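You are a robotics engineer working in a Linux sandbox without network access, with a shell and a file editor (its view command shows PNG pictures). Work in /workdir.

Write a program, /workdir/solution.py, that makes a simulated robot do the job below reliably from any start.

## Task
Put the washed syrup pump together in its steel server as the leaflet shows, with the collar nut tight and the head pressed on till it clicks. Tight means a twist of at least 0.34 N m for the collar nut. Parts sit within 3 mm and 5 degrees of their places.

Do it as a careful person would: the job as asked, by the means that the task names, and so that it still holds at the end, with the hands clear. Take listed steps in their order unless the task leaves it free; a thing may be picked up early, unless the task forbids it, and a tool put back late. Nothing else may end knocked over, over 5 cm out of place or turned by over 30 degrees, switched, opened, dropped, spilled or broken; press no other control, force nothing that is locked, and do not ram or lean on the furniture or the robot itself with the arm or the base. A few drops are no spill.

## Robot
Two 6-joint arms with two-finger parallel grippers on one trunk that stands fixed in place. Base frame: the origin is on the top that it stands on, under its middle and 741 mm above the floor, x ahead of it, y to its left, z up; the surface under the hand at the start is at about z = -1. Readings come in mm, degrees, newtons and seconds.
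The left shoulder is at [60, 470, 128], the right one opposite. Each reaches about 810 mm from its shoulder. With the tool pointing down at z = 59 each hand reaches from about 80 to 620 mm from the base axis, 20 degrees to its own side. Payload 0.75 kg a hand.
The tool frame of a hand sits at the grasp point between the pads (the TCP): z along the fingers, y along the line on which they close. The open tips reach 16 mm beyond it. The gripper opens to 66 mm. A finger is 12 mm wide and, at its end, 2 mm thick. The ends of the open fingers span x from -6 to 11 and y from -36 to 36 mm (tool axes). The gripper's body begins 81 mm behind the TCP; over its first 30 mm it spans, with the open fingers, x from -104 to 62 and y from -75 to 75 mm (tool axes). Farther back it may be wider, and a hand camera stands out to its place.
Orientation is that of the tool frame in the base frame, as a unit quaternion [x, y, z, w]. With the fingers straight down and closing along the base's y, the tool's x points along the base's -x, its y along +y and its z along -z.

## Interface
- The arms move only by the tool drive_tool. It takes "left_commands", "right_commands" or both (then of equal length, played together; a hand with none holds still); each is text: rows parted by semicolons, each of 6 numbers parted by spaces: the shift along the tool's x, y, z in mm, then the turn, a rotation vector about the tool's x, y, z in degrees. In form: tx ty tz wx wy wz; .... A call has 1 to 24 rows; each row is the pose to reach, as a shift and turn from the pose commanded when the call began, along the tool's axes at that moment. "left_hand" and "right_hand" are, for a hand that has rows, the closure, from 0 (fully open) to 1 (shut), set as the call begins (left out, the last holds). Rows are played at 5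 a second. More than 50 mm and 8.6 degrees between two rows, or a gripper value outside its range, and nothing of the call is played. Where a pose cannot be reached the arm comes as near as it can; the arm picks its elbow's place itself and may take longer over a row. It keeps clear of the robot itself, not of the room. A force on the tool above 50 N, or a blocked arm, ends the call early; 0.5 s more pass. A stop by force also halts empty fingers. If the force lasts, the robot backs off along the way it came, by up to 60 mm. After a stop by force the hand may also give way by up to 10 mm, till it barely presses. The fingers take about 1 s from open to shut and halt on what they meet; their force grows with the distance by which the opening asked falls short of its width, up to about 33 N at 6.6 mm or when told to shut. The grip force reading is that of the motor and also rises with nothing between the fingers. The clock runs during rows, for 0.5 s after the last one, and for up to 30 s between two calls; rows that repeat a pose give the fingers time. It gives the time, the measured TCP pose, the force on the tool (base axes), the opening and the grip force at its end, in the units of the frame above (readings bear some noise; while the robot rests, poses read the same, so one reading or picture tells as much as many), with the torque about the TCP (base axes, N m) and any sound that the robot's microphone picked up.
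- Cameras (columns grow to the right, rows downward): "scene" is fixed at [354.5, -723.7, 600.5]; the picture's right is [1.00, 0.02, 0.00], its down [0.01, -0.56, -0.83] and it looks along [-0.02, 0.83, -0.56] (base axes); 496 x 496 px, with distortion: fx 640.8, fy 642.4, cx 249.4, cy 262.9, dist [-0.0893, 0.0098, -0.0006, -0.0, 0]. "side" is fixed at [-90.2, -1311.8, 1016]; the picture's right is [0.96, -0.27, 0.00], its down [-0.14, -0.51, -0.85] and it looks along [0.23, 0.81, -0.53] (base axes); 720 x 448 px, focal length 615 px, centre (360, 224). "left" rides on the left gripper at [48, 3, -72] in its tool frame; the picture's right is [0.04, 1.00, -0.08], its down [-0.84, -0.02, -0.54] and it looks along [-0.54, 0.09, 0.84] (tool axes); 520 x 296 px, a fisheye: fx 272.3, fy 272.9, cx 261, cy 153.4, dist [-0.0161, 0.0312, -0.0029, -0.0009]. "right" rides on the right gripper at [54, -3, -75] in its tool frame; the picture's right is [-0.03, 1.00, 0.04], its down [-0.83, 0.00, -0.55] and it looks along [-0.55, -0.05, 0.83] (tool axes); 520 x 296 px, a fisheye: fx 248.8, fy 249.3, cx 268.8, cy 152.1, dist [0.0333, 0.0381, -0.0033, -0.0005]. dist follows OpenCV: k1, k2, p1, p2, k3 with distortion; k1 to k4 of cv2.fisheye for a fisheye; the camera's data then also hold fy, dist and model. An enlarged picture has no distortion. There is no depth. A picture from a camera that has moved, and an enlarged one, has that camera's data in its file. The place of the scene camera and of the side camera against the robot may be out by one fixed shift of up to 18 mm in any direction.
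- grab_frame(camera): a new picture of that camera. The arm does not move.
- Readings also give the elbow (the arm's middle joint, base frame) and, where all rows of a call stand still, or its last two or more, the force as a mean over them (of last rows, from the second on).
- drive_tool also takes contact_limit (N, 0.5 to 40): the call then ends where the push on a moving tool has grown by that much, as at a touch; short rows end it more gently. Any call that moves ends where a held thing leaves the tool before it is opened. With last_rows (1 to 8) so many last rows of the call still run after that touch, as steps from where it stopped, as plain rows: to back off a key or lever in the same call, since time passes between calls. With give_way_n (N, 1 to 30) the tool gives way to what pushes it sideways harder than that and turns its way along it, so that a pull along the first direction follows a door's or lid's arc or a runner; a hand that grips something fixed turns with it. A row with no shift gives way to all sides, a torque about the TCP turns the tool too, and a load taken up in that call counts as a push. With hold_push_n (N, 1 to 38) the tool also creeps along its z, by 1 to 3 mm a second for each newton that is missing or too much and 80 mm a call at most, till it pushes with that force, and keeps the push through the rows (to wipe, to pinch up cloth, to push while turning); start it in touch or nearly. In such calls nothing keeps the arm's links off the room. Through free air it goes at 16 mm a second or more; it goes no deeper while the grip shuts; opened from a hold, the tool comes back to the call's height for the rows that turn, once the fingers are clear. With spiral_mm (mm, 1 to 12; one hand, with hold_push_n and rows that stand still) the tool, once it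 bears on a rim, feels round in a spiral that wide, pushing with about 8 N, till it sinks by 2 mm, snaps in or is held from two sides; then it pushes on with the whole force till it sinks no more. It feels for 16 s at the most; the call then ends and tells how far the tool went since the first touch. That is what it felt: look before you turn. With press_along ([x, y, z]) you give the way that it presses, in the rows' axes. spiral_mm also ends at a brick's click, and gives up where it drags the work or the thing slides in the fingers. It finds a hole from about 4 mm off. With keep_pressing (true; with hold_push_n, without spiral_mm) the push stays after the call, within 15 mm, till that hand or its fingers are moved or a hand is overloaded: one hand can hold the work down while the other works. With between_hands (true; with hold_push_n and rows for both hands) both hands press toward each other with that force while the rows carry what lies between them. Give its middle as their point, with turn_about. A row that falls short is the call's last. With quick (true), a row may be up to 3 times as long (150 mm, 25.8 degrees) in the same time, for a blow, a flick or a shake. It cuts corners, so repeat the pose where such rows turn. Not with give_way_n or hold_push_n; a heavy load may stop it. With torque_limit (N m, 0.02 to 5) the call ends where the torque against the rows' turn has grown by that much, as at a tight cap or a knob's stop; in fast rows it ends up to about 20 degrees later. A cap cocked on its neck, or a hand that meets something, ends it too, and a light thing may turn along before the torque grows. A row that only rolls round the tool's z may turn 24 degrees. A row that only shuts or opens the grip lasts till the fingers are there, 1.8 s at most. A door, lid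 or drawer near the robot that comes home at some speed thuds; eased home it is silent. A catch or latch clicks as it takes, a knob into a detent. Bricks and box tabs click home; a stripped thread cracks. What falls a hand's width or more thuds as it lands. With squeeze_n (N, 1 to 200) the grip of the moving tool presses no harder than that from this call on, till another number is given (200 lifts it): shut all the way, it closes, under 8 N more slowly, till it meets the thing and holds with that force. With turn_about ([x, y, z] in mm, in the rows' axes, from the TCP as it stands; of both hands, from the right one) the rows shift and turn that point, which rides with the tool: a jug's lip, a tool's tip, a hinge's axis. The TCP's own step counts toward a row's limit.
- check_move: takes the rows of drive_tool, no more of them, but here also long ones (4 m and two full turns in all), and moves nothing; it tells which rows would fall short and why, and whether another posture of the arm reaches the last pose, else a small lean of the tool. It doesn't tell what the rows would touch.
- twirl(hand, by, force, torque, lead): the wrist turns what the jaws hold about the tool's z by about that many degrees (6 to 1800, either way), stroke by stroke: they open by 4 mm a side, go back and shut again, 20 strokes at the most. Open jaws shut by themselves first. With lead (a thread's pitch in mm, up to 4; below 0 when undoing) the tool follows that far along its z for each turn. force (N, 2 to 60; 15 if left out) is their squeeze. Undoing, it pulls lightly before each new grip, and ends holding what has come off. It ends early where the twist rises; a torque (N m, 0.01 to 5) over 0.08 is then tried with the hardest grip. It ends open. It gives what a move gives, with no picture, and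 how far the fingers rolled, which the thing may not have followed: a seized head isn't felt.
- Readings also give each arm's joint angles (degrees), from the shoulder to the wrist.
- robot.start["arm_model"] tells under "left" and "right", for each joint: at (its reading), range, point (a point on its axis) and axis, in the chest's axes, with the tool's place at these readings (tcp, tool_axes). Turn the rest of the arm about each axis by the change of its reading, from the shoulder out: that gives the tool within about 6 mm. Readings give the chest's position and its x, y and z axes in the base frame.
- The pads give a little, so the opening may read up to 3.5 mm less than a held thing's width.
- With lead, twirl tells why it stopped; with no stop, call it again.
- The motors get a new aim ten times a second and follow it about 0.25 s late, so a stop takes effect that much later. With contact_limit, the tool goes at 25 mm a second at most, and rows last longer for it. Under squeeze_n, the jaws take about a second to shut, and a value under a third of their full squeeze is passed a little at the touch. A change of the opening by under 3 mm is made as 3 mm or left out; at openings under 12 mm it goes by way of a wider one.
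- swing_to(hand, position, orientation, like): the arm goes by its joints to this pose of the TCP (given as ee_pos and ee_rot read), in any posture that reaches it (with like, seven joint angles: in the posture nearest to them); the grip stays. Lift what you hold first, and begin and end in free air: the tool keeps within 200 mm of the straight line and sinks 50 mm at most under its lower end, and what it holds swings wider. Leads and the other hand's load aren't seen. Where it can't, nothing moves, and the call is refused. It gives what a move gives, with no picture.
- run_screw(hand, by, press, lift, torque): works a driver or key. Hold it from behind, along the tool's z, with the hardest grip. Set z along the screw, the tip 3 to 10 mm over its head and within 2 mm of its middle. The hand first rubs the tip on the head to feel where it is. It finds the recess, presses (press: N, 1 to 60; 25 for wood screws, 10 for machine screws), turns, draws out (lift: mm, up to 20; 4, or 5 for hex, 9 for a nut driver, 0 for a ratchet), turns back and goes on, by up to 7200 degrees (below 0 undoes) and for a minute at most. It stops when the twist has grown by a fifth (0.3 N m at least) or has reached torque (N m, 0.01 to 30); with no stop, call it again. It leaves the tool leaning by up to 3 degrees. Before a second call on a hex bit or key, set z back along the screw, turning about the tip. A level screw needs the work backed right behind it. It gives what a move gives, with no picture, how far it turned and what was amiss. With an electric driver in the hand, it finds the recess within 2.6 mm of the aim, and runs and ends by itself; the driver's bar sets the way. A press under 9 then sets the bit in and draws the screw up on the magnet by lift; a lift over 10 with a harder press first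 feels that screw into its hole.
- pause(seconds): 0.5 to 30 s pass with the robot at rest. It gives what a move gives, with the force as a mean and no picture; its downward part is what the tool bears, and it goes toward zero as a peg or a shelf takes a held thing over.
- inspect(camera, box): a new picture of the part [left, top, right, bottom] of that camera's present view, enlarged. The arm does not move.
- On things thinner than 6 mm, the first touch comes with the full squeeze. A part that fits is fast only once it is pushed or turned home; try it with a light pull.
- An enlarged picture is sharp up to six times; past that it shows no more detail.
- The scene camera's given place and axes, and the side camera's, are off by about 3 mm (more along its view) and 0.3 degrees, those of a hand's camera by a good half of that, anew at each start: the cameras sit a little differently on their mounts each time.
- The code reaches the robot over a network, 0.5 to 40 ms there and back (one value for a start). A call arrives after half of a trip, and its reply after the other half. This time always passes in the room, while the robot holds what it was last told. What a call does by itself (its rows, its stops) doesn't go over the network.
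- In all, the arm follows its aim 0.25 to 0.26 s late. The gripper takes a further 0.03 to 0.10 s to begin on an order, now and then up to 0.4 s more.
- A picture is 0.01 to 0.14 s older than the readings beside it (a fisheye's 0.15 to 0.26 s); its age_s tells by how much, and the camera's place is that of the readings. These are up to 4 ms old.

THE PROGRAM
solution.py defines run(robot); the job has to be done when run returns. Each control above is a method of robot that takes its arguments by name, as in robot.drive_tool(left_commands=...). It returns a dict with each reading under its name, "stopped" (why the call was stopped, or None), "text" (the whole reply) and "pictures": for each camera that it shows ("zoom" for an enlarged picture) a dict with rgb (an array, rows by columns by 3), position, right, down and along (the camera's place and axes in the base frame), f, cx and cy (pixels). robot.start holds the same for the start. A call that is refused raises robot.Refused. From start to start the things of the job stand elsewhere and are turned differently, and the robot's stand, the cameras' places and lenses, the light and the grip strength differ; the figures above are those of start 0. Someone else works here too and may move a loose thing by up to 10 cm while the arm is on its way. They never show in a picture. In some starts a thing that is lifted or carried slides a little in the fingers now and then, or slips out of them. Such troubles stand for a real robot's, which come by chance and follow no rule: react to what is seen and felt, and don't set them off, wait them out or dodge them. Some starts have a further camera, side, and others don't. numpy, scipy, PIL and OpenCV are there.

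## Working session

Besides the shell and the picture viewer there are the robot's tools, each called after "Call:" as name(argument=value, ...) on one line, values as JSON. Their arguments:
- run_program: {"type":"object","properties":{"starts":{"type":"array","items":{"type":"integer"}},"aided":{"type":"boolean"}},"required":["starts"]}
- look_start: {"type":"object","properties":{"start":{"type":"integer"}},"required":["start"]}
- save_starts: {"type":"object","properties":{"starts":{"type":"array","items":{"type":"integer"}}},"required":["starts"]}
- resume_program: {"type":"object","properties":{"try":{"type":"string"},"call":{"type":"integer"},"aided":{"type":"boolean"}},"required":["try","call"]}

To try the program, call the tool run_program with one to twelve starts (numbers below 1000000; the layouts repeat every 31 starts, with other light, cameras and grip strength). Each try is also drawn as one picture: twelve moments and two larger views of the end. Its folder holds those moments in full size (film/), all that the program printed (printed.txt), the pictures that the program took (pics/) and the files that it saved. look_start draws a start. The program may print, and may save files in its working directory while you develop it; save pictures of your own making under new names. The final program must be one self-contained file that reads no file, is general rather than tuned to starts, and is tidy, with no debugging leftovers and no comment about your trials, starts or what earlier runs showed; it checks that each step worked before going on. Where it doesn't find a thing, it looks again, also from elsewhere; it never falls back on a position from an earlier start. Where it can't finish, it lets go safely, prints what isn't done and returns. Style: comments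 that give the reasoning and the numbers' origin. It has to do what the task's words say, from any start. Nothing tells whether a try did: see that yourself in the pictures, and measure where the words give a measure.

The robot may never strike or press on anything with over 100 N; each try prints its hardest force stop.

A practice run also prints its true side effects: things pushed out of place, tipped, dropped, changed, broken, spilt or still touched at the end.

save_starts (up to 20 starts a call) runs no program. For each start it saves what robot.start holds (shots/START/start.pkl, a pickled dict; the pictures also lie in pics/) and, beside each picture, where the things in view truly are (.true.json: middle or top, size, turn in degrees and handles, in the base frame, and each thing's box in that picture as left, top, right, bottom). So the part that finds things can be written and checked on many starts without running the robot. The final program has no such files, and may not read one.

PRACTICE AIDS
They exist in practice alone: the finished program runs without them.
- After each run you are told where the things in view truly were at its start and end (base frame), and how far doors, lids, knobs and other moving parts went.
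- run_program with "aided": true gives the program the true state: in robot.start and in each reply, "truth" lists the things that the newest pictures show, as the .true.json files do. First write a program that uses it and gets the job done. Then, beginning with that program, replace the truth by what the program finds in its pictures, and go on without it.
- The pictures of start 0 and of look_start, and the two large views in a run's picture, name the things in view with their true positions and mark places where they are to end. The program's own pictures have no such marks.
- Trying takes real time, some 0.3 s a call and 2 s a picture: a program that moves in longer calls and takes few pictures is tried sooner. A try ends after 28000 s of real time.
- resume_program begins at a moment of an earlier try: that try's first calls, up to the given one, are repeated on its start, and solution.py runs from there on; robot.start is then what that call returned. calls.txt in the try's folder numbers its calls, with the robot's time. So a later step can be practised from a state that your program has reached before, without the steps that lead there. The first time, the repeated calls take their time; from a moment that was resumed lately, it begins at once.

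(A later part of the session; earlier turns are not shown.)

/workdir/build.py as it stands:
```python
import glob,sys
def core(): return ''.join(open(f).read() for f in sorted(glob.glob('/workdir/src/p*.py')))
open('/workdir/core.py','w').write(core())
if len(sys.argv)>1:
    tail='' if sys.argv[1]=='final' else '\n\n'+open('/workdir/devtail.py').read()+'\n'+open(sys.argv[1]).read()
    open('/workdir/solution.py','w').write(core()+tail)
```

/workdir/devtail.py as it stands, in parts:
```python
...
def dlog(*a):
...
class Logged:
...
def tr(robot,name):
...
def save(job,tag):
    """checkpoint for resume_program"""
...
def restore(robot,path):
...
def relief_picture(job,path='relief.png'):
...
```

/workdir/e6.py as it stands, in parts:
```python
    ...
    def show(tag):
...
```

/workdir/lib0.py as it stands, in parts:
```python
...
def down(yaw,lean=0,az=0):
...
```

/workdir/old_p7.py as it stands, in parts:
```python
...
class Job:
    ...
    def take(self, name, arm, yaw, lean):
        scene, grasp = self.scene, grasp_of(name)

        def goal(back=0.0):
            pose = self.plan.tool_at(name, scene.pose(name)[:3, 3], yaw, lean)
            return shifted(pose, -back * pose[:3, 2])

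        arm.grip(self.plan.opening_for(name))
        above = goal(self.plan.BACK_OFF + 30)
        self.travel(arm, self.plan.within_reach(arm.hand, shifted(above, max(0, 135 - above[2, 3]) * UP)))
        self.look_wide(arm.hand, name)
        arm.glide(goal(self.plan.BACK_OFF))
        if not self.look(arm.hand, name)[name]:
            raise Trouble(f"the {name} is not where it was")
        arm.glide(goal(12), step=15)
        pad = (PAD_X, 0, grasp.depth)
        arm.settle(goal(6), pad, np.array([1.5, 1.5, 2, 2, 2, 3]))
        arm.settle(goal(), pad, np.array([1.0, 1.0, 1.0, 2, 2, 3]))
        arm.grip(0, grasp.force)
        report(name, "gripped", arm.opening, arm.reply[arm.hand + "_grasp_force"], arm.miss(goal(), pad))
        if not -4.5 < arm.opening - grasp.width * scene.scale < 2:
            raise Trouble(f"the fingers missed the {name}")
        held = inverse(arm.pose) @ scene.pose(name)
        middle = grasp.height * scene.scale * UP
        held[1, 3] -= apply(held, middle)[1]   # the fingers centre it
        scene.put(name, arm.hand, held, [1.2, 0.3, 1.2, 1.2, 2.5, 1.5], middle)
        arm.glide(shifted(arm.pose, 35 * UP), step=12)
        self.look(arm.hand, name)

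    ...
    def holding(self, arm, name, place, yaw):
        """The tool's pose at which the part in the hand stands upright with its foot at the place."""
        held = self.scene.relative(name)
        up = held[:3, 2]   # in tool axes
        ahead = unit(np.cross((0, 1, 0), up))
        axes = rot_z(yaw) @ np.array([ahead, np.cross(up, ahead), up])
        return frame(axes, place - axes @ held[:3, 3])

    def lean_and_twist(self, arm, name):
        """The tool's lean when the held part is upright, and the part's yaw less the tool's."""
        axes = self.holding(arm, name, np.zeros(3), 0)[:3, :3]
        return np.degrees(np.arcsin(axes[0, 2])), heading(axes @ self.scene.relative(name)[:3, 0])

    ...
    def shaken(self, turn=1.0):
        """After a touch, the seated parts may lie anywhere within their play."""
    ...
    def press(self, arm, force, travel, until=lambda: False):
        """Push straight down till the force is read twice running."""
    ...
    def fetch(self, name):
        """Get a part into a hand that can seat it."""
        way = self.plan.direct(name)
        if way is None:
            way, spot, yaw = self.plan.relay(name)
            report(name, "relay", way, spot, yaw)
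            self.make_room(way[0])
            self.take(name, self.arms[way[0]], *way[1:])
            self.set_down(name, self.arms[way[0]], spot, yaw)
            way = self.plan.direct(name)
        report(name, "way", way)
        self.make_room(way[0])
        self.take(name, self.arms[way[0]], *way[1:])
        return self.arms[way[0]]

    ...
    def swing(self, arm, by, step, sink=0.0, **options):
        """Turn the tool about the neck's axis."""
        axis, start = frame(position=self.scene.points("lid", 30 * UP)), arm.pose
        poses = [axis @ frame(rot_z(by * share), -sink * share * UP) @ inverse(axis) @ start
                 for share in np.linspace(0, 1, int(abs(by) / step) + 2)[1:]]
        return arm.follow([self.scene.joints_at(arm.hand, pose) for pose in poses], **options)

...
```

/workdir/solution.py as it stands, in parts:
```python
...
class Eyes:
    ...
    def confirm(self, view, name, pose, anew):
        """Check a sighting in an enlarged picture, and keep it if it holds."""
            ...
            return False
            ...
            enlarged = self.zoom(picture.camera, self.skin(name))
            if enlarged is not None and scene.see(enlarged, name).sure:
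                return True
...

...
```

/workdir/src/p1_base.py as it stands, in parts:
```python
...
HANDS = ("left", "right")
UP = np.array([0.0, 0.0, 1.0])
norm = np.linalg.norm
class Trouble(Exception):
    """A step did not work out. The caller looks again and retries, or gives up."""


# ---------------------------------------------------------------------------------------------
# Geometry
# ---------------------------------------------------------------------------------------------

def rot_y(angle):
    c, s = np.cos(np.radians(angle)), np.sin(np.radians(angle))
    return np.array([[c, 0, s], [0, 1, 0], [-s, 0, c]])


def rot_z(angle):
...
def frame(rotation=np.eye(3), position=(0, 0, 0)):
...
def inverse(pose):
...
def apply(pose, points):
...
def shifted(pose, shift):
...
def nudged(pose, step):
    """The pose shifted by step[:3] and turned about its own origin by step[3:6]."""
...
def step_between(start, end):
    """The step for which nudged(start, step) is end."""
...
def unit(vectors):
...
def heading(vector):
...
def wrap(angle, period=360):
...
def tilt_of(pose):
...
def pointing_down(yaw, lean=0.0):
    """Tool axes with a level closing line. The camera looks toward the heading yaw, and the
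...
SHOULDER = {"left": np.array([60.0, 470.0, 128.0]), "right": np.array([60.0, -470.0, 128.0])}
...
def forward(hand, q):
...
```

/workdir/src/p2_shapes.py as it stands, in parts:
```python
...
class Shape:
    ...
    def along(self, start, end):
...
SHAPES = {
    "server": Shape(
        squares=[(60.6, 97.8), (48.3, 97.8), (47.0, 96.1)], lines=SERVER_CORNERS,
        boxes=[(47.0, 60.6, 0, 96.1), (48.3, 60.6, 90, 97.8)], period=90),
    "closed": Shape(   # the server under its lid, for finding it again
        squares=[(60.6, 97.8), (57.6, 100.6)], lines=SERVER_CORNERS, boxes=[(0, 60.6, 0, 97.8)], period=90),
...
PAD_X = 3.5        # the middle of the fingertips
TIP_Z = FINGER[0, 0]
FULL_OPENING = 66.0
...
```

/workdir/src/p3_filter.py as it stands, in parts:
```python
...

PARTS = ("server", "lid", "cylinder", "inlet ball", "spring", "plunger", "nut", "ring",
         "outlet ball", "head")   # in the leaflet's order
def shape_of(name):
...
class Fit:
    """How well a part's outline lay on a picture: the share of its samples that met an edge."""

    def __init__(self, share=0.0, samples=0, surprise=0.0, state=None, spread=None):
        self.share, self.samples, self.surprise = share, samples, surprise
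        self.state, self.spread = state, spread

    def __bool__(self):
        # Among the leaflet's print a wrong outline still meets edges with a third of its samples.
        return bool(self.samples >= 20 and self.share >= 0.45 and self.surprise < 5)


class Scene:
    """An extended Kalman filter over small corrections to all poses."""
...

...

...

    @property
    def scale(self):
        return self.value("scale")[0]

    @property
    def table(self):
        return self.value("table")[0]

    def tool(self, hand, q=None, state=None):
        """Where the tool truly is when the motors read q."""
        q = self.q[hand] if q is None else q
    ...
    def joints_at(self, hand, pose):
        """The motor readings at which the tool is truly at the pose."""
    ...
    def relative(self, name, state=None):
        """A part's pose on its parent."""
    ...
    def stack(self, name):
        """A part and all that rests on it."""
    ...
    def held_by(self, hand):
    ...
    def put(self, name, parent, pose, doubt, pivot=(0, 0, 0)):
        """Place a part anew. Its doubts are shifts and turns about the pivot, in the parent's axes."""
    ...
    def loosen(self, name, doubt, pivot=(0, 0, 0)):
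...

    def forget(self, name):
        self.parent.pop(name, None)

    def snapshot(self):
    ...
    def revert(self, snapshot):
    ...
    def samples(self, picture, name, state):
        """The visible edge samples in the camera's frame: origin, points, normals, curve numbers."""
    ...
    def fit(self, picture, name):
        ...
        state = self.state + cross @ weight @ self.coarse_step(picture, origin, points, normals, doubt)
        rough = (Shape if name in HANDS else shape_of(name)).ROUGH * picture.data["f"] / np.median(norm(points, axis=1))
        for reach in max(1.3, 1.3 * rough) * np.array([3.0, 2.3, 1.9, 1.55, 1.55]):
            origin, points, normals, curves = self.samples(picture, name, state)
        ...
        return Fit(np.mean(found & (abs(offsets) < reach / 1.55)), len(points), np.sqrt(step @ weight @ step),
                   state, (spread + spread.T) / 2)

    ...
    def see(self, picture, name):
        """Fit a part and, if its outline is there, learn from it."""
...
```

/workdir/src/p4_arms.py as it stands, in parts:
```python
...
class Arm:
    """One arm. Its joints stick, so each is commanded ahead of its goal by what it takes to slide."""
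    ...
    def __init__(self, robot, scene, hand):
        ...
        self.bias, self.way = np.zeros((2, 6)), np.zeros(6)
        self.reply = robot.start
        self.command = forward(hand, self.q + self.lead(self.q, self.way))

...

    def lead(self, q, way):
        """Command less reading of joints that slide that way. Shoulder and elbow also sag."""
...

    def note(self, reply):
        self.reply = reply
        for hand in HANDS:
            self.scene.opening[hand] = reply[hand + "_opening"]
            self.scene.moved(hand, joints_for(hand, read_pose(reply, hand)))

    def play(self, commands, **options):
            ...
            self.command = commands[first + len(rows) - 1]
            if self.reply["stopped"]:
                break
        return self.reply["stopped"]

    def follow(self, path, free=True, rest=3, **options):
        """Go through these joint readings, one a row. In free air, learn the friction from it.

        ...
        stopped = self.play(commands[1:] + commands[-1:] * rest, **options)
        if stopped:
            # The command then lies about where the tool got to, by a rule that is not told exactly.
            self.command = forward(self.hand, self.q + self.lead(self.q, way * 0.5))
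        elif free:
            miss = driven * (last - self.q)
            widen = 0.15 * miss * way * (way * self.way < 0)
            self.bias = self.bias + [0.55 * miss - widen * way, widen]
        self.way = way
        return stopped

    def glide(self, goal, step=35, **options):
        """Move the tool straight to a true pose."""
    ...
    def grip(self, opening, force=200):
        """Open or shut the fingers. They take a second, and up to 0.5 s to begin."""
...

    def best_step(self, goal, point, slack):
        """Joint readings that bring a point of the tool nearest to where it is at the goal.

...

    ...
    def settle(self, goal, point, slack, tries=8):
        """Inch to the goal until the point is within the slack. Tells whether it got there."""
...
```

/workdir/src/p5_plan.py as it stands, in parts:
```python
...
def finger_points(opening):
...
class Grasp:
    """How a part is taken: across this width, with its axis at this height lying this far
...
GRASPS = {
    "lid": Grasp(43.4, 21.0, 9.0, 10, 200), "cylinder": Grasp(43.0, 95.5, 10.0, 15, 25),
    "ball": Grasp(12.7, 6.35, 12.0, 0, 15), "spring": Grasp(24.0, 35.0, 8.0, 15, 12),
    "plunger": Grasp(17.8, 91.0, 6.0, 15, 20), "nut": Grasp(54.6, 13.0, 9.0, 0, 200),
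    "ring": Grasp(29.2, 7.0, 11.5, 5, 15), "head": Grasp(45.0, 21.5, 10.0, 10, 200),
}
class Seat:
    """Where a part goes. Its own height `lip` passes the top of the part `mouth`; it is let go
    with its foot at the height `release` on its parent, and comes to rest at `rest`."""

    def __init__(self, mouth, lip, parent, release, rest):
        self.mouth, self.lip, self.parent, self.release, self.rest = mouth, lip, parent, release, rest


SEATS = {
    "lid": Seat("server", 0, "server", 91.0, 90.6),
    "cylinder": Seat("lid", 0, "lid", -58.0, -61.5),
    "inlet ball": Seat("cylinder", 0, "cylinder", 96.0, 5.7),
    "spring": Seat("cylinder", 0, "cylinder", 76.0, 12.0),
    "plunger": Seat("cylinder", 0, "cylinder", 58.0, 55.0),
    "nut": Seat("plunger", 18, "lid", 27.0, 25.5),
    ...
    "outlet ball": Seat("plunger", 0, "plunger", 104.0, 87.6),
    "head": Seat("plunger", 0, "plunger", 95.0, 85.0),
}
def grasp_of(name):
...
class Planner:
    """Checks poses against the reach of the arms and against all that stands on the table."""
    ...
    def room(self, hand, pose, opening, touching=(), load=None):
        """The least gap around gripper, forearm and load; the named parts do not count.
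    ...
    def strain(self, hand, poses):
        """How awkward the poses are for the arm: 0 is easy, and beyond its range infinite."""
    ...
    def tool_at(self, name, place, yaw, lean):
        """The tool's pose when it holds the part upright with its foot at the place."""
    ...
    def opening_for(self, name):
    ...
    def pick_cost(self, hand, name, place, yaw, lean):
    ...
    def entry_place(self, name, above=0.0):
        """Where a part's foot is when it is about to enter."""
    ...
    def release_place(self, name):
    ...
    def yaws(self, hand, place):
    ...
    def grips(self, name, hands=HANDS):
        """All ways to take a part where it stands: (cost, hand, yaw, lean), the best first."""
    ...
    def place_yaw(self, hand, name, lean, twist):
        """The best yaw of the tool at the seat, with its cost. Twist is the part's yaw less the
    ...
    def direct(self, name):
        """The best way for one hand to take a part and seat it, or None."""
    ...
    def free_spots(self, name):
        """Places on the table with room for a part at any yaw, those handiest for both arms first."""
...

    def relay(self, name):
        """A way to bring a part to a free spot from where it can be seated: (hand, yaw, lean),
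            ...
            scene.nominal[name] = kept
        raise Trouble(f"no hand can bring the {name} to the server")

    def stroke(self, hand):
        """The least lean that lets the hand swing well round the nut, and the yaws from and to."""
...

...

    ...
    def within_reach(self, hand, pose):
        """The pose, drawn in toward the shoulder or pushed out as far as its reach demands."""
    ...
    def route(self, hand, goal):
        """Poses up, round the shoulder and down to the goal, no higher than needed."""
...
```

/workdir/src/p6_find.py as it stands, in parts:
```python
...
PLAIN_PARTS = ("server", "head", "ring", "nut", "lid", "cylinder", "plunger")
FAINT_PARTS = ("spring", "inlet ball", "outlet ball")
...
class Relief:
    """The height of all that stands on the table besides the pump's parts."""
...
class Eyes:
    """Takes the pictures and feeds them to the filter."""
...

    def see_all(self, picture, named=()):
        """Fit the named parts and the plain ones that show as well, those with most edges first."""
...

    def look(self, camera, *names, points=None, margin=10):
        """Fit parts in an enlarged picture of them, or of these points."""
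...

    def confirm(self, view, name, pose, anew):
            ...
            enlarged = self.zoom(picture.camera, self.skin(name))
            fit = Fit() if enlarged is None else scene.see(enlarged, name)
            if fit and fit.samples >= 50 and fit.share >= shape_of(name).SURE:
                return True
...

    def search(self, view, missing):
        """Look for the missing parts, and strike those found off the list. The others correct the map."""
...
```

```bash
cd /workdir && python3 - <<'E'
p='/workdir/src/p1_base.py';s=open(p).read()
s=s.replace('''or gives up."""

''','''or gives up."""


class Lost(Trouble):
    """A part does not show where the map has it."""

    def __init__(self, name):
        super().__init__(f"the {name} is not where it was")
        self.name = name

''',1);open(p,'w').write(s)

p='/workdir/src/p3_filter.py';s=open(p).read()
s=s.replace('''    def __init__(self, share=0.0, samples=0, surprise=0.0, state=None, spread=None):
        self.share, self.samples, self.surprise = share, samples, surprise
        self.state, self.spread = state, spread

    def __bool__(self):
        # Among the leaflet's print a wrong outline still meets edges with a third of its samples.
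        return bool(self.samples >= 20 and self.share >= 0.45 and self.surprise < 5)
''','''    def __init__(self, share=0.0, samples=0, surprise=0.0, state=None, spread=None, shape=Shape):
        self.share, self.samples, self.surprise = share, samples, surprise
        self.state, self.spread = state, spread
        # It takes less to correct a part where it is expected than to tell it from all other things.
        self.fair = bool(samples >= 20 and share >= 0.75 * shape.SURE and surprise < 5)
        self.sure = bool(samples >= 50 and share >= shape.SURE and surprise < 5)

    def __bool__(self):
        return self.fair
''')
s=s.replace('''        rough = (Shape if name in HANDS else shape_of(name)).ROUGH * picture.data["f"] / np.median(norm(points, axis=1))
''','''        shape = Shape if name in HANDS else shape_of(name)
        rough = shape.ROUGH * picture.data["f"] / np.median(norm(points, axis=1))
''').replace("state, (spread + spread.T) / 2)","state, (spread + spread.T) / 2, shape)")
s=s.replace('''    def forget(self, name):''','''    def shaken(self, times=1.0):
        """After a touch, the server may have slid and its parts lie anywhere within their play."""
        for name, play, pivot in (("server", [1, 1, 0, 0, 0, 1.5], 0), ("lid", [0.2, 0.2, 0, 0, 0, 0.3], 0),
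                                  ("cylinder", [0.15, 0.15, 0, 0, 0, 0], 0), ("ring", [0.4, 0.4, 0, 0, 0, 0], 0),
                                  ("plunger", [0.2, 0.2, 0.3, 1.2, 1.2, 0], 30)):
            if name in self.stack("server"):
                self.loosen(name, np.multiply(play, times if name == "server" else min(times, 2)), pivot * UP)

    def forget(self, name):''')
open(p,'w').write(s)

p='/workdir/src/p4_arms.py';s=open(p).read()
s=s.replace('''        self.reply = robot.start
''','''        self.reply, self.heard = robot.start, []
''')
s=s.replace('''    def lead(self, q, way):''','''    @property
    def yaw(self):
        return heading(self.pose[:, 1]) - 90

    @property
    def push(self):
        """The downward push of the tool. Friction adds about 3 N to it on the way down."""
        return self.reply[self.hand + "_force"][2]

    def lead(self, q, way):''')
s=s.replace('''        self.reply = reply
        for hand''','''        self.reply = reply
        self.heard.append(str(reply.get("heard")))
        for hand''')
s=s.replace('''            if self.reply["stopped"]:
                break
''','''            if self.reply["stopped"]:
                # The reading then counts as the command, and the robot keeps up the sag's lead itself.
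                self.command = forward(self.hand, self.q)
                self.bias[0] -= self.lead(self.q, 0)
                break
''')
s=s.replace('''        if stopped:
            # The command then lies about where the tool got to, by a rule that is not told exactly.
            self.command = forward(self.hand, self.q + self.lead(self.q, way * 0.5))
        elif free:
            miss = driven * (last - self.q)
            widen = 0.15 * miss * way * (way * self.way < 0)
            self.bias = self.bias + [0.55 * miss - widen * way, widen]
        self.way = way
        return stopped
''','''        if stopped and free:
            raise Trouble(stopped)
        if free:
            miss = driven * np.clip(last - self.q, -1.5, 1.5)
            widen = 0.15 * miss * way * (way * self.way < 0)
            self.bias = self.bias + [0.55 * miss - widen * way, widen]
        self.way = way
        return stopped
''')
s=s.replace('''    def best_step(self''','''    def press(self, goal, force, until=lambda: False):
        """Feel down to the goal in small steps. Tells whether that force stopped it on the way."""
        whole, firm = step_between(goal, self.pose), 0
        for _ in range(70):
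            lack, left = force - self.push, self.pose[2, 3] - goal[2, 3]
            firm = firm + 1 if lack < 0 else 0
            if firm == 2 or left < 0.7 or until():
                break
            # The soft arm veers and tips under load, so half of that is taken back each time.
            # It also yields to side forces, or it would wind up against a bore that guides it.
            step = 0.5 * step_between(self.pose, nudged(goal, whole * min(1, left / whole[2])))
            step[:2] += 0.1 * np.array(self.reply[self.hand + "_force"][:2])
            step[2] = -np.clip(min(lack / 2, left), 1, 3.5)
            if self.play([nudged(self.command, step)] * 2):
                raise Trouble(self.reply["stopped"])
        return firm == 2

    def relax(self):
        """Stay in place, without pressing."""
        self.play([forward(self.hand, self.q + self.lead(self.q, 0))] * 2)
        self.way = np.zeros(6)

    def best_step(self''')
open(p,'w').write(s)

p='/workdir/src/p5_plan.py';s=open(p).read()
s=s.replace('''    with its foot at the height `release` on its parent, and comes to rest at `rest`."""

    def __init__(self, mouth, lip, parent, release, rest):
        self.mouth, self.lip, self.parent, self.release, self.rest = mouth, lip, parent, release, rest
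''','''    with its foot at the height `release` on its parent, or where it meets the force, and comes to
    rest at the height `rest`."""

    def __init__(self, mouth, lip, parent, release, rest, force=10):
        self.mouth, self.lip, self.parent = mouth, lip, parent
        self.release, self.rest, self.force = release, rest, force
''')
s=s.replace('"cylinder", 58.0, 55.0)','"cylinder", 52.0, 55.0, force=18)').replace('"plunger", 95.0, 85.0)','"plunger", 83.0, 88.0, force=12)')
s=s.replace('Grasp(17.8, 91.0, 6.0, 15, 20)','Grasp(17.8, 91.0, 6.0, 15, 26)')
a=s.index('    def relay(self, name):');b=s.index('    def stroke(self')
s=s[:a]+'''    def spot_for(self, hand, name, lean, twist):
        """A free spot where this grip can put a part, to be seated from there; with the tool's yaw."""
        before = self.scene.snapshot()
        try:
            for spot in self.free_spots(name)[:90:2]:
                cost, yaw = min((self.pick_cost(hand, name, spot, yaw, lean), yaw) for yaw in self.yaws(hand, spot)[3:-3])
                self.scene.put(name, "table", frame(rot_z(yaw + twist), (*spot[:2], 0)), [0] * 6)
                if cost < np.inf and self.direct(name):
                    return spot, yaw
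        finally:
            self.scene.revert(before)
        return None

    def relay(self, name):
        """The best way to take a part that has to go by a free spot, or None."""
        tried = set()
        for _, hand, yaw, lean in self.grips(name):
            if (hand, lean) not in tried:
                tried.add((hand, lean))
                if self.spot_for(hand, name, lean, heading(self.scene.pose(name)[:, 0]) - yaw):
                    return hand, yaw, lean
        return None

    def over_bore(self, hand, name):
        """A pose from which the hand's camera looks straight down on a part in its bore, or None."""
        mouth, poses = self.entry_place(name), []
        for height, lean, swing in itertools.product((120, 150), (-12, -20), range(-165, 166, 15)):
            axes = pointing_down(heading(mouth - SHOULDER[hand]) + swing, lean)
            pose = frame(axes, mouth + height * UP - axes @ self.scene.mount[hand][:3, 3])
            cost = self.strain(hand, [pose]) + abs(swing) / 150 + height / 100
            if cost < np.inf and self.room(hand, pose, FULL_OPENING) > 12:
                poses.append((cost, pose))
        return min(poses, key=lambda pair: pair[0], default=(0, None))[1]

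'''+s[b:]
open(p,'w').write(s)

p='/workdir/src/p6_find.py';s=open(p).read()
a=s.index('    def see_all(self');b=s.index('    def look(self')
s=s[:a]+'''    def doubt_grip(self, name, times=1.0):
        """A held part may slide between the pads and turn about their axis."""
        middle = grasp_of(name).height * self.scene.scale * UP
        self.scene.loosen(name, times * np.array([1.0, 0.1, 1.0, 0.7, 2.0, 1.0]), middle)

    def insist(self, picture, name):
        """Fit a part. If it is not quite where expected, allow for a knock or a slide."""
        scene, before = self.scene, self.scene.snapshot()
        fit = scene.see(picture, name)
        if fit.sure or fit.samples < 50:
            return fit
        first = scene.snapshot()
        scene.revert(before)
        if scene.parent[name] in HANDS:
            self.doubt_grip(name, 4)
        elif scene.parent[name] == "table":
            scene.loosen(name, [6, 6, 0, 0, 0, 10 if name in PLAIN_PARTS else 90])
        else:
            scene.shaken(4)
            scene.loosen(name, [1, 1, 5, 2, 2, 5])
        second = scene.see(picture, name)
        if second.sure:
            return second
        scene.revert(first)
        return fit

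    def see_all(self, picture, named=()):
        """Fit the named parts and the plain ones that show as well, those with most edges first."""
        scene = self.scene
        counts = {name: len(scene.samples(picture, name, scene.state)[1])
                  for name in scene.parent if name in PLAIN_PARTS or name in named}
        return {name: self.insist(picture, name) if name in named else scene.see(picture, name)
                for name in sorted(counts, key=lambda name: (name in FAINT_PARTS, -counts[name]))
                if counts[name] >= 40 or name in named}

'''+s[b:]
s=s.replace('''            fit = Fit() if enlarged is None else scene.see(enlarged, name)
            if fit and fit.samples >= 50 and fit.share >= shape_of(name).SURE:''','''            if enlarged is not None and scene.see(enlarged, name).sure:''')
open(p,'w').write(s)
E
cat > src/p7_job.py <<'E'


# ---------------------------------------------------------------------------------------------
# The job
# ---------------------------------------------------------------------------------------------

class Job:
    """Finds, takes and seats the parts one by one, and checks each before the next."""

    # Tool places (x, y, yaw, lean) of the left hand whose views cover its half of the table twice.
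    LOOKOUTS = ((220, 380, -10, -6), (340, 400, -90, -15), (400, 250, -60, 20), (330, 150, -90, 8), (200, 200, 0, -6))
    ATTEMPTS = 8

    def __init__(self, robot):
        self.scene = Scene(robot.start)
        self.arms = {hand: Arm(robot, self.scene, hand) for hand in HANDS}
        self.plan, self.eyes = Planner(self.scene), Eyes(robot, self.scene)
        self.arm = None        # the one at work; the other is parked
        self.fastened = set()  # the nut once it is tight, the head once it has clicked

    # ----- moving -----

    def travel(self, arm, goal):
        if goal is None:
            raise Trouble(f"the {arm.hand} hand cannot get there")
        legs = self.plan.route(arm.hand, goal)
        for leg in legs:
            if leg is legs[-1] or norm(step_between(arm.pose, leg[-1])) > 3:
                arm.follow([self.scene.joints_at(arm.hand, pose) for pose in leg], rest=3 if leg is legs[-1] else 1)

    def park(self, arm):
        side = np.sign(SHOULDER[arm.hand][1])
        self.travel(arm, frame(pointing_down(side * 25, 10), SHOULDER[arm.hand] + (220, side * 100, 170)))

    def use(self, hand):
        if self.arm not in (None, self.arms[hand]):
            self.park(self.arm)
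        self.arm = self.arms[hand]
        return self.arm

    def rise(self, arm, top, more=25):
        """Lift the fingertips straight up past a height, and then as much more as the reach allows."""
        clear = top + 6 - apply(arm.pose, finger_points(arm.opening))[:, 2].min()
        if clear > 0:
            arm.glide(shifted(arm.pose, clear * UP), step=12)
        higher = self.plan.within_reach(arm.hand, shifted(arm.pose, more * UP))
        if higher is not None:
            arm.glide(higher, step=20)

    # ----- finding -----

    def views(self, height=335):
        """Views of the whole table: the scene camera's, and those of the empty hands."""
        yield self.eyes.view("scene")
        for hand in HANDS:
            if not self.scene.held_by(hand):
                arm, side = self.use(hand), np.sign(SHOULDER[hand][1])
                arm.grip(FULL_OPENING)
                for x, y, yaw, lean in self.LOOKOUTS:
                    lookout = frame(pointing_down(side * yaw, lean), (x, side * y, height))
                    if self.plan.room(hand, lookout, FULL_OPENING) > 0:
                        self.travel(arm, self.plan.within_reach(hand, lookout))
                        yield self.eyes.view(hand)

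    def survey(self):
        for arm in self.arms.values():
            self.park(arm)
        missing, views = list(PARTS), []
        for view in self.views():
            self.eyes.search(view, missing)
            views.append(view)
        self.plan.clutter = Relief(self.scene, views)

    def wider_views(self):
        """Views for finding a part again: from where the hand is, from above that, from everywhere."""
        arm = self.arm
        yield self.eyes.view(arm.hand)
        yield self.eyes.view("scene")
        self.rise(arm, self.scene.table, max(0, 270 - arm.pose[2, 3]))
        if not self.scene.held_by(arm.hand):
            arm.grip(FULL_OPENING)
        yield self.eyes.view(arm.hand)
        self.park(arm)
        yield from self.views()
        yield from self.views(height=250)

    def find(self, name):
        if self.scene.stack(name) == [name]:
            self.scene.forget(name)
        missing = [name]
        for view in self.wider_views():
            self.eyes.search(view, missing)
            if not missing:
                self.plan.clutter.clear(self.scene)
                return
        raise Trouble(f"the {name} cannot be found")

    def behold(self, arm, name):
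        if not self.eyes.look(arm.hand, name)[name]:
            raise Lost(name)

    # ----- taking -----

    def holds(self, arm, name):
        """The soft pads make the opening read up to 3.5 mm less than the part's width."""
        return -4.5 < arm.opening - grasp_of(name).width * self.scene.scale < 2

    def entered(self, name):
        """Whether a part is some millimetres into its seat."""
        offset = self.scene.pose(name)[:3, 3] - self.plan.entry_place(name)
        return offset[2] < -3.5 and norm(offset[:2]) < 8

    def take(self, name, arm, yaw, lean):
        scene, plan, grasp = self.scene, self.plan, grasp_of(name)
        planned, pad = scene.pose(name)[:3, 3], (PAD_X, 0, grasp.depth)

        def goal(back=0.0):
            pose = plan.tool_at(name, scene.pose(name)[:3, 3], yaw, lean)
            return shifted(pose, -back * pose[:3, 2])

        def check():
            if name == "spring":   # its coils look alike, so a far picture may have got its turn wrong
                scene.loosen(name, [2, 2, 0, 0, 0, 90])
            self.behold(arm, name)
            if norm(scene.pose(name)[:3, 3] - planned) > 12:
                raise Trouble(f"the {name} was moved")

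        arm.grip(plan.opening_for(name))
        above = goal(plan.BACK_OFF + 30)
        self.travel(arm, plan.within_reach(arm.hand, shifted(above, max(0, 135 - above[2, 3]) * UP)))
        self.eyes.search(self.eyes.view(arm.hand), [])
        check()
        # Someone may move it while the hand comes, so the last look is from just above it.
        for back in (plan.BACK_OFF, 23):
            arm.glide(goal(back), step=25)
            check()
        arm.glide(goal(10), step=10)
        arm.settle(goal(5), pad, np.array([1.5, 1.5, 2, 2, 2, 3]), tries=3)
        arm.settle(goal(), pad, np.array([1.0, 1.0, 1.0, 2, 2, 3]), tries=5)
        arm.grip(0, grasp.force)
        if not self.holds(arm, name):
            raise Trouble(f"the fingers missed the {name}")
        held, middle = inverse(arm.pose) @ scene.pose(name), grasp.height * scene.scale * UP
        held[1, 3] -= apply(held, middle)[1]   # the fingers centre it
        scene.put(name, arm.hand, held, [1.2, 0.3, 1.2, 1.2, 2.5, 1.5], middle)
        if not self.entered(name):
            arm.glide(shifted(arm.pose, 30 * UP), step=12)
        self.behold(arm, name)

    def holding(self, name, place, yaw):
        """The tool's pose at which the part in the hand stands upright with its foot at the place."""
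        held = self.scene.relative(name)
        up = held[:3, 2]   # in tool axes
        ahead = unit(np.cross((0, 1, 0), up))
        axes = rot_z(yaw) @ np.array([ahead, np.cross(up, ahead), up])
        return frame(axes, place - axes @ held[:3, 3])

    def lean_and_twist(self, name):
        """The tool's lean when the held part is upright, and the part's yaw less the tool's."""
        axes = self.holding(name, np.zeros(3), 0)[:3, :3]
        return np.degrees(np.arcsin(axes[0, 2])), heading(axes @ self.scene.relative(name)[:3, 0])

    def check_grip(self, arm, name):
        self.eyes.doubt_grip(name)
        self.behold(arm, name)

    def set_down(self, name, arm):
        """Stand the held part on a free spot, for the other hand or for another grip."""
        scene = self.scene
        target = self.plan.spot_for(arm.hand, name, *self.lean_and_twist(name))
        if target is None:
            raise Trouble(f"no place to put the {name} down")
        spot, yaw = target
        self.travel(arm, self.holding(name, spot + 25 * UP, yaw))
        self.eyes.search(self.eyes.view(arm.hand), [])
        self.check_grip(arm, name)
        goal = self.holding(name, np.r_[spot[:2], scene.table], yaw)
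        arm.glide(shifted(goal, 6 * UP), step=10)
        arm.settle(shifted(goal, 4 * UP), scene.relative(name)[:3, 3], np.array([3, 3, 2, 1, 1, 4.0]))
        arm.press(shifted(goal, -4 * UP), 7)
        arm.relax()
        pose = scene.pose(name)
        arm.grip(self.plan.opening_for(name))
        scene.put(name, "table", frame(rot_z(heading(pose[:, 0])), (*pose[:2, 3], 0)), [2, 2, 0, 0, 0, 3])
        self.rise(arm, scene.table + shape_of(name).height)
        self.behold(arm, name)

    def fetch(self, name):
        """Get a part into a hand that can seat it."""
        for _ in range(4):
            if name not in self.scene.parent:
                self.find(name)
            if self.scene.parent[name] not in HANDS:
                way = self.plan.direct(name) or self.plan.relay(name)
                if way is None:
                    raise Trouble(f"no hand can bring the {name} to the server")
                self.take(name, self.use(way[0]), *way[1:])
            if self.entered(name) or self.plan.place_yaw(self.arm.hand, name, *self.lean_and_twist(name))[0] < np.inf:
                return
            self.set_down(name, self.arm)
        raise Trouble(f"no grip on the {name} suits its seat")

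    # ----- seating -----

    def aim(self, name, place, yaw):
        """Like holding, but lid and spout are also turned square to the server."""
        square = wrap(heading(self.scene.pose("server")[:, 0]) - self.lean_and_twist(name)[1] - yaw, 90)
        return self.holding(name, place, yaw + square * (name in ("lid", "head")))

    def check_mouth(self, arm, name):
        """See the held part and the mouth in one picture, so that the arm's error drops out."""
        mouth = SEATS[name].mouth
        skin = shape_of(mouth).skin
        points = np.vstack([self.eyes.skin(name), self.scene.points(mouth, skin[skin[:, 2] > skin[:, 2].max() - 25])])
        fits = self.eyes.look(arm.hand, name, mouth, points=points, margin=14)
        if not fits[name]:
            raise Lost(name)
        if not fits[mouth] and fits[mouth].samples >= 20:
            raise Lost("server")

    def bring(self, name, arm):
        """Carry the held part over its seat, first a little beyond so that it hides less of it."""
        plan, lip = self.plan, SEATS[name].lip
        yaw = plan.place_yaw(arm.hand, name, *self.lean_and_twist(name))[1]
        beyond = rot_z(yaw) @ {"lid": (0, 0, 0), "nut": (40, 0, 0), "head": (35, 12, 0), "ring": (25, 0, 0)}.get(name, (12, 0, 0))
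        self.travel(arm, plan.within_reach(arm.hand, self.aim(name, plan.entry_place(name, 22 + lip) + beyond, yaw)))
        self.scene.shaken()
        self.check_grip(arm, name)
        base = "server" if name == "lid" else "lid"
        if not self.eyes.see_all(self.eyes.view(arm.hand).picture, [base])[base]:
            raise Lost("server")
        self.check_mouth(arm, name)
        arm.glide(self.aim(name, plan.entry_place(name, 12 + lip), yaw), step=15)
        if lip:
            self.check_mouth(arm, name)
        return yaw

    def enter(self, name, arm):
        """Line the held part up and lower it into its seat. If it lands on the rim, try beside."""
        plan, seat, yaw = self.plan, SEATS[name], self.bring(name, arm)
        slack = np.array([0.5, 0.5, 1.5, 1, 1, 1 if name in ("lid", "head") else 5])
        lowest = (plan.release_place(name) - plan.entry_place(name))[2]
        for aside in ((0, 0), (0, 0), (1.5, 0), (-1.5, 0), (0, 1.5), (0, -1.5)):
            def goal(height):
                return self.aim(name, plan.entry_place(name, max(height, lowest)) + rot_z(yaw) @ (*aside, 0), yaw)

            arm.glide(goal(5), step=10)
            for looks in range(4):
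                self.eyes.doubt_grip(name, 0.2)
                self.check_mouth(arm, name)
                lip = apply(self.scene.relative(name), seat.lip * UP)
                if looks and norm(arm.miss(goal(3), lip) / slack) < 1.3:
                    break
                arm.settle(goal(3), lip, slack)
            if lowest > 0:
                return
            if arm.glide(goal(-4), step=4, free=False):
                raise Trouble(arm.reply["stopped"])
            if not arm.press(goal(-6), seat.force):
                return
            self.scene.shaken()
            self.eyes.doubt_grip(name)
        raise Trouble(f"the {name} does not go in")

    def seat(self, name, arm):
        scene, plan, seat = self.scene, self.plan, SEATS[name]
        arm.heard.clear()
        if not self.entered(name):
            self.enter(name, arm)
        if name == "head":
            self.press_head(arm)
        elif arm.press(self.aim(name, plan.release_place(name), arm.yaw), seat.force):
            arm.relax()
        if not self.holds(arm, name):
            raise Trouble(f"the {name} slipped out")
        resting = inverse(scene.pose(seat.parent)) @ scene.pose(name)
        # The fingertips are inside the bore when they let the first ball go.
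        arm.grip(20 if name == "inlet ball" else plan.opening_for(name))
        height = resting[2, 3] / scene.scale if name in ("plunger", "head") else min(seat.rest, resting[2, 3] / scene.scale + 1)
        scene.put(name, seat.parent, frame(rot_z(heading(resting[:, 0])), height * UP), [0.5, 0.5, 2, 1.2, 1.2, 2])
        scene.shaken()
        if name == "nut":
            self.tighten(arm)
        self.rise(arm, self.eyes.skin(*scene.stack("server"))[:, 2].max())
        if name == "head" and name not in self.fastened:
            self.press_on_top(arm)

    def check_seat(self, name, arm):
        """Measure where the part has come to rest."""
        self.eyes.see_all(self.eyes.view(arm.hand).picture, ["server"])
        if name in PLAIN_PARTS:
            self.behold(arm, name)
            return
        pose = self.plan.over_bore(arm.hand, name)
        if pose is not None:
            arm.grip(FULL_OPENING)
            self.travel(arm, pose)
            self.scene.loosen(name, [1, 1, 0, 0, 0, 90])
            self.eyes.look(arm.hand, name, SEATS[name].mouth)

    def seated(self, name):
        """Whether a part sits in its place, within about half of what the task allows."""
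        scene, seat = self.scene, SEATS[name]
        if scene.parent.get(name) != seat.parent or name in {"nut", "head"} - self.fastened:
            return False
        pose = inverse(scene.pose("server")) @ scene.pose(name)
        askew = abs(wrap(heading(pose[:, 0]), 90)) if name in ("lid", "head") else 0
        return name in FAINT_PARTS or (scene.relative(name)[2, 3] < seat.rest + 2 and norm(pose[:2, 3]) < 2
                                       and np.hypot(tilt_of(pose), askew) < 3)

    # ----- the nut -----

    def swing(self, arm, by, step, sink=0.0, **options):
        """Turn the tool about the neck's axis."""
        axis, start = frame(position=self.scene.points("lid", 30 * UP)), arm.pose
        poses = [axis @ frame(rot_z(by * share), -sink * share * UP) @ inverse(axis) @ start
                 for share in np.linspace(0, 1, int(abs(by) / step) + 2)[1:]]
        return arm.follow([self.scene.joints_at(arm.hand, pose) for pose in poses], **options)

    def swing_open(self, arm, yaw):
        outward = heading(arm.pose[:3, 3] - SHOULDER[arm.hand])
        arm.grip(FULL_OPENING)
        self.swing(arm, wrap(yaw - outward) - wrap(arm.yaw - outward), 8)

    def regrip_nut(self, arm, yaw, lean):
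        self.swing_open(arm, yaw)
        self.scene.shaken()
        self.scene.loosen("nut", [0.1, 0.1, 1, 0.2, 0.2, 0])
        if not self.eyes.look(arm.hand, "nut", margin=40)["nut"]:
            raise Lost("server")
        arm.settle(self.plan.tool_at("nut", self.scene.pose("nut")[:3, 3], yaw, lean),
                   (PAD_X, 0, GRASPS["nut"].depth), np.array([0.8, 0.8, 1.5, 1, 1, 5]))
        arm.grip(0)

    def twist_home(self, arm):
        """Wind up the soft wrist step by step. Pressing down keeps the server from turning along."""
        top, twists = arm.pose[2, 3], []
        arm.press(shifted(arm.pose, -4 * UP), 8)
        axis = arm.command @ inverse(arm.pose) @ frame(position=self.scene.points("lid", 30 * UP))
        while len(twists) < 24 and max(twists, default=0) < self.TIGHT:
            sink = np.clip((10 - arm.push) / 5, -1, 1) * (top - arm.pose[2, 3] < 6)
            arm.play([axis @ frame(rot_z(-1.5), -sink * UP) @ inverse(axis) @ arm.command] * 3)
            twists.append(arm.reply[arm.hand + "_moment"][2])
        arm.relax()
        self.scene.shaken(1 + len(twists) / 6)
        return max(twists) >= self.TIGHT

    TIGHT = 0.52   # N m as read: the 0.34 asked, up to 0.1 of friction in the wrist, and a margin

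    def tighten(self, arm):
        """Run the nut down its thread (pitch 2 mm, about three turns) and twist it tight."""
        came, came_yaw = arm.pose, arm.yaw
        lean, first, last = self.plan.stroke(arm.hand)
        for _ in range(int(6 * 360 / (first - last))):
            self.regrip_nut(arm, first, lean)
            if self.swing(arm, last - first, 4, sink=0.3 + 2 * (first - last) / 360, free=False, torque_limit=0.2):
                self.regrip_nut(arm, min(first, (first + last) / 2 + 20), lean)
                # The joints' friction can end a stroke too. The thread ends 5 mm below its start.
                if self.scene.relative("nut")[2, 3] < SEATS["nut"].rest - 3.5 and self.twist_home(arm):
                    self.fastened.add("nut")
                    break
        self.swing_open(arm, came_yaw)
        arm.glide(frame(came[:3, :3], arm.pose[:3, 3] + 5 * UP))

    # ----- the head -----

    def clicked(self, arm):
        if any("snap" in sound or "click" in sound for sound in arm.heard):
            self.fastened.add("head")
        return "head" in self.fastened

    def press_head(self, arm):
        """Push the held head on till it clicks, then centre it, since the plunger has play."""
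        arm.press(self.aim("head", self.plan.release_place("head"), arm.yaw), 33, lambda: self.clicked(arm))
        arm.relax()
        self.check_grip(arm, "head")
        self.eyes.see_all(self.eyes.view(arm.hand).picture)
        place = np.r_[self.scene.pose("lid")[:2, 3], self.scene.pose("head")[2, 3] - 0.5]
        arm.glide(self.aim("head", place, arm.yaw), free=False)

    def press_on_top(self, arm):
        """Where the pads slide before the click, press the head with the shut fingertips."""
        self.behold(arm, "head")
        arm.grip(0)
        axes = arm.pose[:3, :3]
        touch = frame(axes, self.scene.points("head", SHAPES["head"].height * UP) - axes @ (PAD_X, 0, TIP_Z))
        arm.glide(shifted(touch, 4 * UP), step=12)
        arm.press(shifted(touch, -14 * UP), 40, lambda: self.clicked(arm))
        arm.relax()
        self.scene.shaken()
        self.scene.loosen("head", [0.3, 0.3, 2, 1, 1, 2])
        arm.glide(shifted(touch, 15 * UP), step=12)
        arm.grip(FULL_OPENING)
        self.rise(arm, touch[2, 3] - TIP_Z, 15)

    # ----- the whole -----

    def recover(self, name, trouble):
        """Get the hand clear after a trouble, and bring the map up to date."""
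        scene, arm = self.scene, self.arm
        arm.relax()
        arm.play([arm.command] * 4)   # time for the fingers to shut, if the part has left them
        if scene.parent.get(name) in HANDS and not self.holds(arm, name):
            if self.entered(name):
                resting = inverse(scene.pose(SEATS[name].parent)) @ scene.pose(name)
                scene.put(name, SEATS[name].parent, frame(rot_z(heading(resting[:, 0])), SEATS[name].rest * UP), [1, 1, 8, 2, 2, 10])
            else:
                scene.forget(name)
        if not scene.held_by(arm.hand):
            arm.grip(max(arm.opening, self.plan.opening_for(name)))
        self.rise(arm, scene.table, 50)
        if isinstance(trouble, Lost) and scene.parent.get(trouble.name) not in HANDS:
            self.find(trouble.name)

    def install(self, name):
        last = f"the {name} does not sit right"
        for _ in range(self.ATTEMPTS):
            try:
                if not self.seated(name):
                    self.fetch(name)
                    self.seat(name, self.arm)
                self.check_seat(name, self.arm)
                if self.seated(name):
                    return
            except Trouble as trouble:
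                last = trouble
                self.recover(name, trouble)
        raise Trouble(last)

    def leave(self):
        if self.arm is not None:
            name = self.scene.held_by(self.arm.hand)
            if name:
                self.set_down(name, self.arm)
            self.park(self.arm)


def run(robot):
    job, todo = Job(robot), list(PARTS[1:])
    try:
        job.survey()
        if "server" not in job.scene.parent:
            job.find("server")
        while todo:
            job.install(todo[0])
            todo.pop(0)
    except (Trouble, robot.Refused) as trouble:
        print(f"Not done: {', '.join(todo)} ({trouble}).")
    try:
        job.leave()
    except (Trouble, robot.Refused) as trouble:
        print(f"The hand is not parked ({trouble}).")
E
cat >> devtail.py <<'E'
def _trace(cls,name,show=lambda s,a,r:''):
    f=getattr(cls,name)
    def g(self,*a,**k):
        t=time.process_time()
        try: r=f(self,*a,**k)
        except Trouble as e: dlog(f'#{ROBOT[0].n}',name,'raised',repr(e)[:120]);raise
        dlog(f'#{ROBOT[0].n}',name,*[x for x in a if isinstance(x,str)],show(self,a,r),f'cpu{time.process_time()-t:.0f}' if time.process_time()-t>8 else '');return r
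    setattr(cls,name,g)
ROBOT=[None]
_li=Logged.__init__
def li(s,robot): _li(s,robot);ROBOT[0]=s
Logged.__init__=li
def _rel(job,n):
    p=inverse(job.scene.pose('server'))@job.scene.pose(n)
    return f"z {job.scene.relative(n)[2,3]:.1f} off {p[:2,3]} tilt {tilt_of(p):.1f} yaw {wrap(heading(p[:,0]),90):.1f}"
def _off(job,n):
    d=job.scene.points(n,SEATS[n].lip*UP)-job.plan.entry_place(n,SEATS[n].lip)
    return rot_z(job.arm.yaw).T@d
for _n in('direct','relay','spot_for','stroke'): _trace(Planner,_n,lambda s,a,r:r and [np.round(x).tolist() if not isinstance(x,str) else x for x in r])
_trace(Arm,'press',lambda s,a,r:f"firm {r} miss {s.miss(a[0],(0,0,0))} F {s.reply[s.hand+'_force']}")
_trace(Job,'take',lambda s,a,r:f"open {s.arm.opening} lean/twist {np.round(s.lean_and_twist(a[0]),1)} mid {apply(s.scene.relative(a[0]),grasp_of(a[0]).height*s.scene.scale*UP)}")
_trace(Job,'check_mouth',lambda s,a,r:f"off {_off(s,a[1])} tilt {tilt_of(s.scene.pose(a[1])):.1f}")
_trace(Job,'regrip_nut',lambda s,a,r:_rel(s,'nut')+f" server {heading(s.scene.pose('server')[:,0]):.1f} open {s.arm.opening}")
_trace(Job,'check_seat',lambda s,a,r:_rel(s,a[0])+f" seated {s.seated(a[0])} TRUE {tr(ROBOT[0],a[0])}")
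for _n in('set_down','find','enter','twist_home','press_on_top','fetch','seat'): _trace(Job,_n,lambda s,a,r:'' if r is None else r)
_recover=Job.recover
def recover(self,name,trouble):
    print(f'#{ROBOT[0].n}',name,'TROUBLE',str(trouble)[:90]);dlog('TROUBLE',name,trouble);_recover(self,name,trouble)
Job.recover=recover
_install=Job.install
def install(self,name):
    save(self,name.replace(' ',''))
    if name=='lid': relief_picture(self);print('missing',[n for n in PARTS if n not in self.scene.parent]) if len(self.scene.parent)<10 else 0
    _install(self,name)
    if name=='head': print('DONE calls',ROBOT[0].n,'cpu',round(time.process_time()),_rel(self,'head'))
Job.install=install
def go_on(robot,path,name):
    job=restore(robot,f"{path}/ck_{name.replace(' ','')}.pkl")
    for n in PARTS[PARTS.index(name):]: job.install(n)
    job.leave()
E
cat > full.py <<'E'
_run=run
def run(robot): _run(Logged(robot))
E
python3 build.py full.py; python3 -c "import solution"
```

```text
(no output)
```

Call:
run_program(starts=[31,36], aided=true)

```text
start 31: the program crashed; ended at 73 s after 52 calls; force stops 0; side effects: none; picture: runs/027_start31/film.png
truly, at the start (base frame, mm): syrup server middle [210.0, -220.0, 48.0], turned 171.0 degrees; server lid middle [376.0, 213.0, 14.0], turned 129.0 degrees; pump cylinder middle [425.0, -15.0, 49.0], turned 98.0 degrees; valve ball middle [278.0, 126.0, 6.0], turned 143.0 degrees; pump spring middle [514.0, 163.0, 21.0], turned 98.0 degrees; pump plunger middle [325.0, 95.0, 50.0], turned 1.0 degrees; portion ring middle [374.0, -103.0, 6.0], turned -32.0 degrees; valve ball middle [211.0, -37.0, 6.0], turned 92.0 degrees; collar nut middle [409.0, -187.0, 10.0], turned -19.0 degrees; pump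 head middle [151.0, 29.0, 14.0], turned -66.0 degrees; ball rest middle [291.0, -3.0, 3.0], turned -94.0 degrees; scrap tray middle [334.0, -402.0, 9.0], turned -107.0 degrees; leaflet middle [652.0, 49.0, 123.0], turned -87.0 degrees; letter tile middle [293.0, 342.0, 6.0], turned -58.0 degrees; leaflet middle [597.0, -492.0, 123.0], turned -119.0 degrees; letter tile middle [206.0, 345.0, 6.0], turned -100.0 degrees
truly, at the end (base frame, mm): syrup server middle [210.0, -220.0, 48.0], turned 171.0 degrees; server lid middle [376.0, 213.0, 14.0], turned 129.0 degrees; pump cylinder middle [425.0, -15.0, 49.0], turned 98.0 degrees; valve ball middle [278.0, 126.0, 6.0], turned 143.0 degrees; pump spring middle [514.0, 163.0, 21.0], turned 98.0 degrees; pump plunger middle [325.0, 95.0, 50.0], turned 1.0 degrees; portion ring middle [374.0, -103.0, 6.0], turned -32.0 degrees; valve ball middle [211.0, -37.0, 6.0], turned 92.0 degrees; collar nut middle [409.0, -187.0, 10.0], turned -19.0 degrees; pump head middle [151.0, 29.0, 14.0], turned -66.0 degrees; letter tile middle [204.0, 481.0, 6.0], turned -95.0 degrees; letter tile middle [342.0, 465.0, 6.0], turned -128.0 degrees; letter board middle [338.0, 704.0, 8.0], turned -87.0 degrees; letter tile middle [416.0, 483.0, 6.0], turned -83.0 degrees; letter tile middle [222.0, 407.0, 6.0], turned -1.0 degrees; letter tile middle [385.0, 403.0, 6.0], turned 25.0 degrees
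Traceback (most recent call last):
  File "solution.py", line 2146, in run
    def run(robot): _run(Logged(robot))
                    ~~~~^^^^^^^^^^^^^^^
  File "solution.py", line 2009, in run
    job.install(todo[0])
    ~~~~~~~~~~~^^^^^^^^^
  File "solution.py", line 2135, in install
    save(self,name.replace(' ',''))
    ~~~~^^^^^^^^^^^^^^^^^^^^^^^^^^^
  File "solution.py", line 2089, in save
    dlog('CK',tag,'call',job.robot.n)
                         ^^^^^^^^^
AttributeError: 'Job' object has no attribute 'robot'

start 36: the program crashed; ended at 71 s after 55 calls; force stops 0; side effects: none; picture: runs/027_start36/film.png
truly, at the start (base frame, mm): syrup server middle [243.0, -392.0, 40.0], turned 89.0 degrees; server lid middle [140.0, -49.0, 7.0], turned -3.0 degrees; pump cylinder middle [368.0, -25.0, 41.0], turned 155.0 degrees; valve ball middle [497.0, -202.0, -2.0], turned 160.0 degrees; pump spring middle [291.0, 33.0, 13.0], turned -4.0 degrees; pump plunger middle [406.0, -379.0, 42.0], turned -110.0 degrees; portion ring middle [136.0, -210.0, -1.0], turned -179.0 degrees; valve ball middle [446.0, -248.0, -2.0], turned 70.0 degrees; collar nut middle [389.0, -305.0, 3.0], turned 34.0 degrees; pump head middle [386.0, -482.0, 6.0], turned -145.0 degrees; letter board middle [366.0, 471.0, 1.0], turned -156.0 degrees; letter tile middle [438.0, 303.0, -1.0], turned -43.0 degrees; letter tile middle [300.0, 271.0, -1.0], turned -88.0 degrees; letter tile middle [541.0, 254.0, -1.0], turned -140.0 degrees; letter tile middle [351.0, 201.0, -1.0], turned -140.0 degrees; letter tile middle [487.0, 203.0, -1.0], turned -55.0 degrees
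truly, at the end (base frame, mm): syrup server middle [243.0, -392.0, 40.0], turned 89.0 degrees; server lid middle [140.0, -49.0, 7.0], turned -3.0 degrees; pump cylinder middle [368.0, -25.0, 41.0], turned 155.0 degrees; pump spring middle [291.0, 33.0, 13.0], turned -4.0 degrees; pump plunger middle [406.0, -379.0, 42.0], turned -110.0 degrees; portion ring middle [136.0, -210.0, -1.0], turned -179.0 degrees; valve ball middle [446.0, -248.0, -2.0], turned 70.0 degrees; collar nut middle [389.0, -305.0, 3.0], turned 34.0 degrees; pump head middle [386.0, -482.0, 6.0], turned -145.0 degrees; letter board middle [366.0, 471.0, 1.0], turned -156.0 degrees; ball rest middle [271.0, -194.0, -4.0], turned -149.0 degrees; letter tile middle [300.0, 271.0, -1.0], turned -88.0 degrees; letter tile middle [438.0, 303.0, -1.0], turned -43.0 degrees; letter tile middle [227.0, 82.0, -1.0], turned -65.0 degrees
Traceback (most recent call last):
  File "solution.py", line 2146, in run
    def run(robot): _run(Logged(robot))
                    ~~~~^^^^^^^^^^^^^^^
  File "solution.py", line 2009, in run
    job.install(todo[0])
    ~~~~~~~~~~~^^^^^^^^^
  File "solution.py", line 2135, in install
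    save(self,name.replace(' ',''))
    ~~~~^^^^^^^^^^^^^^^^^^^^^^^^^^^
  File "solution.py", line 2089, in save
    dlog('CK',tag,'call',job.robot.n)
                         ^^^^^^^^^
AttributeError: 'Job' object has no attribute 'robot'
```

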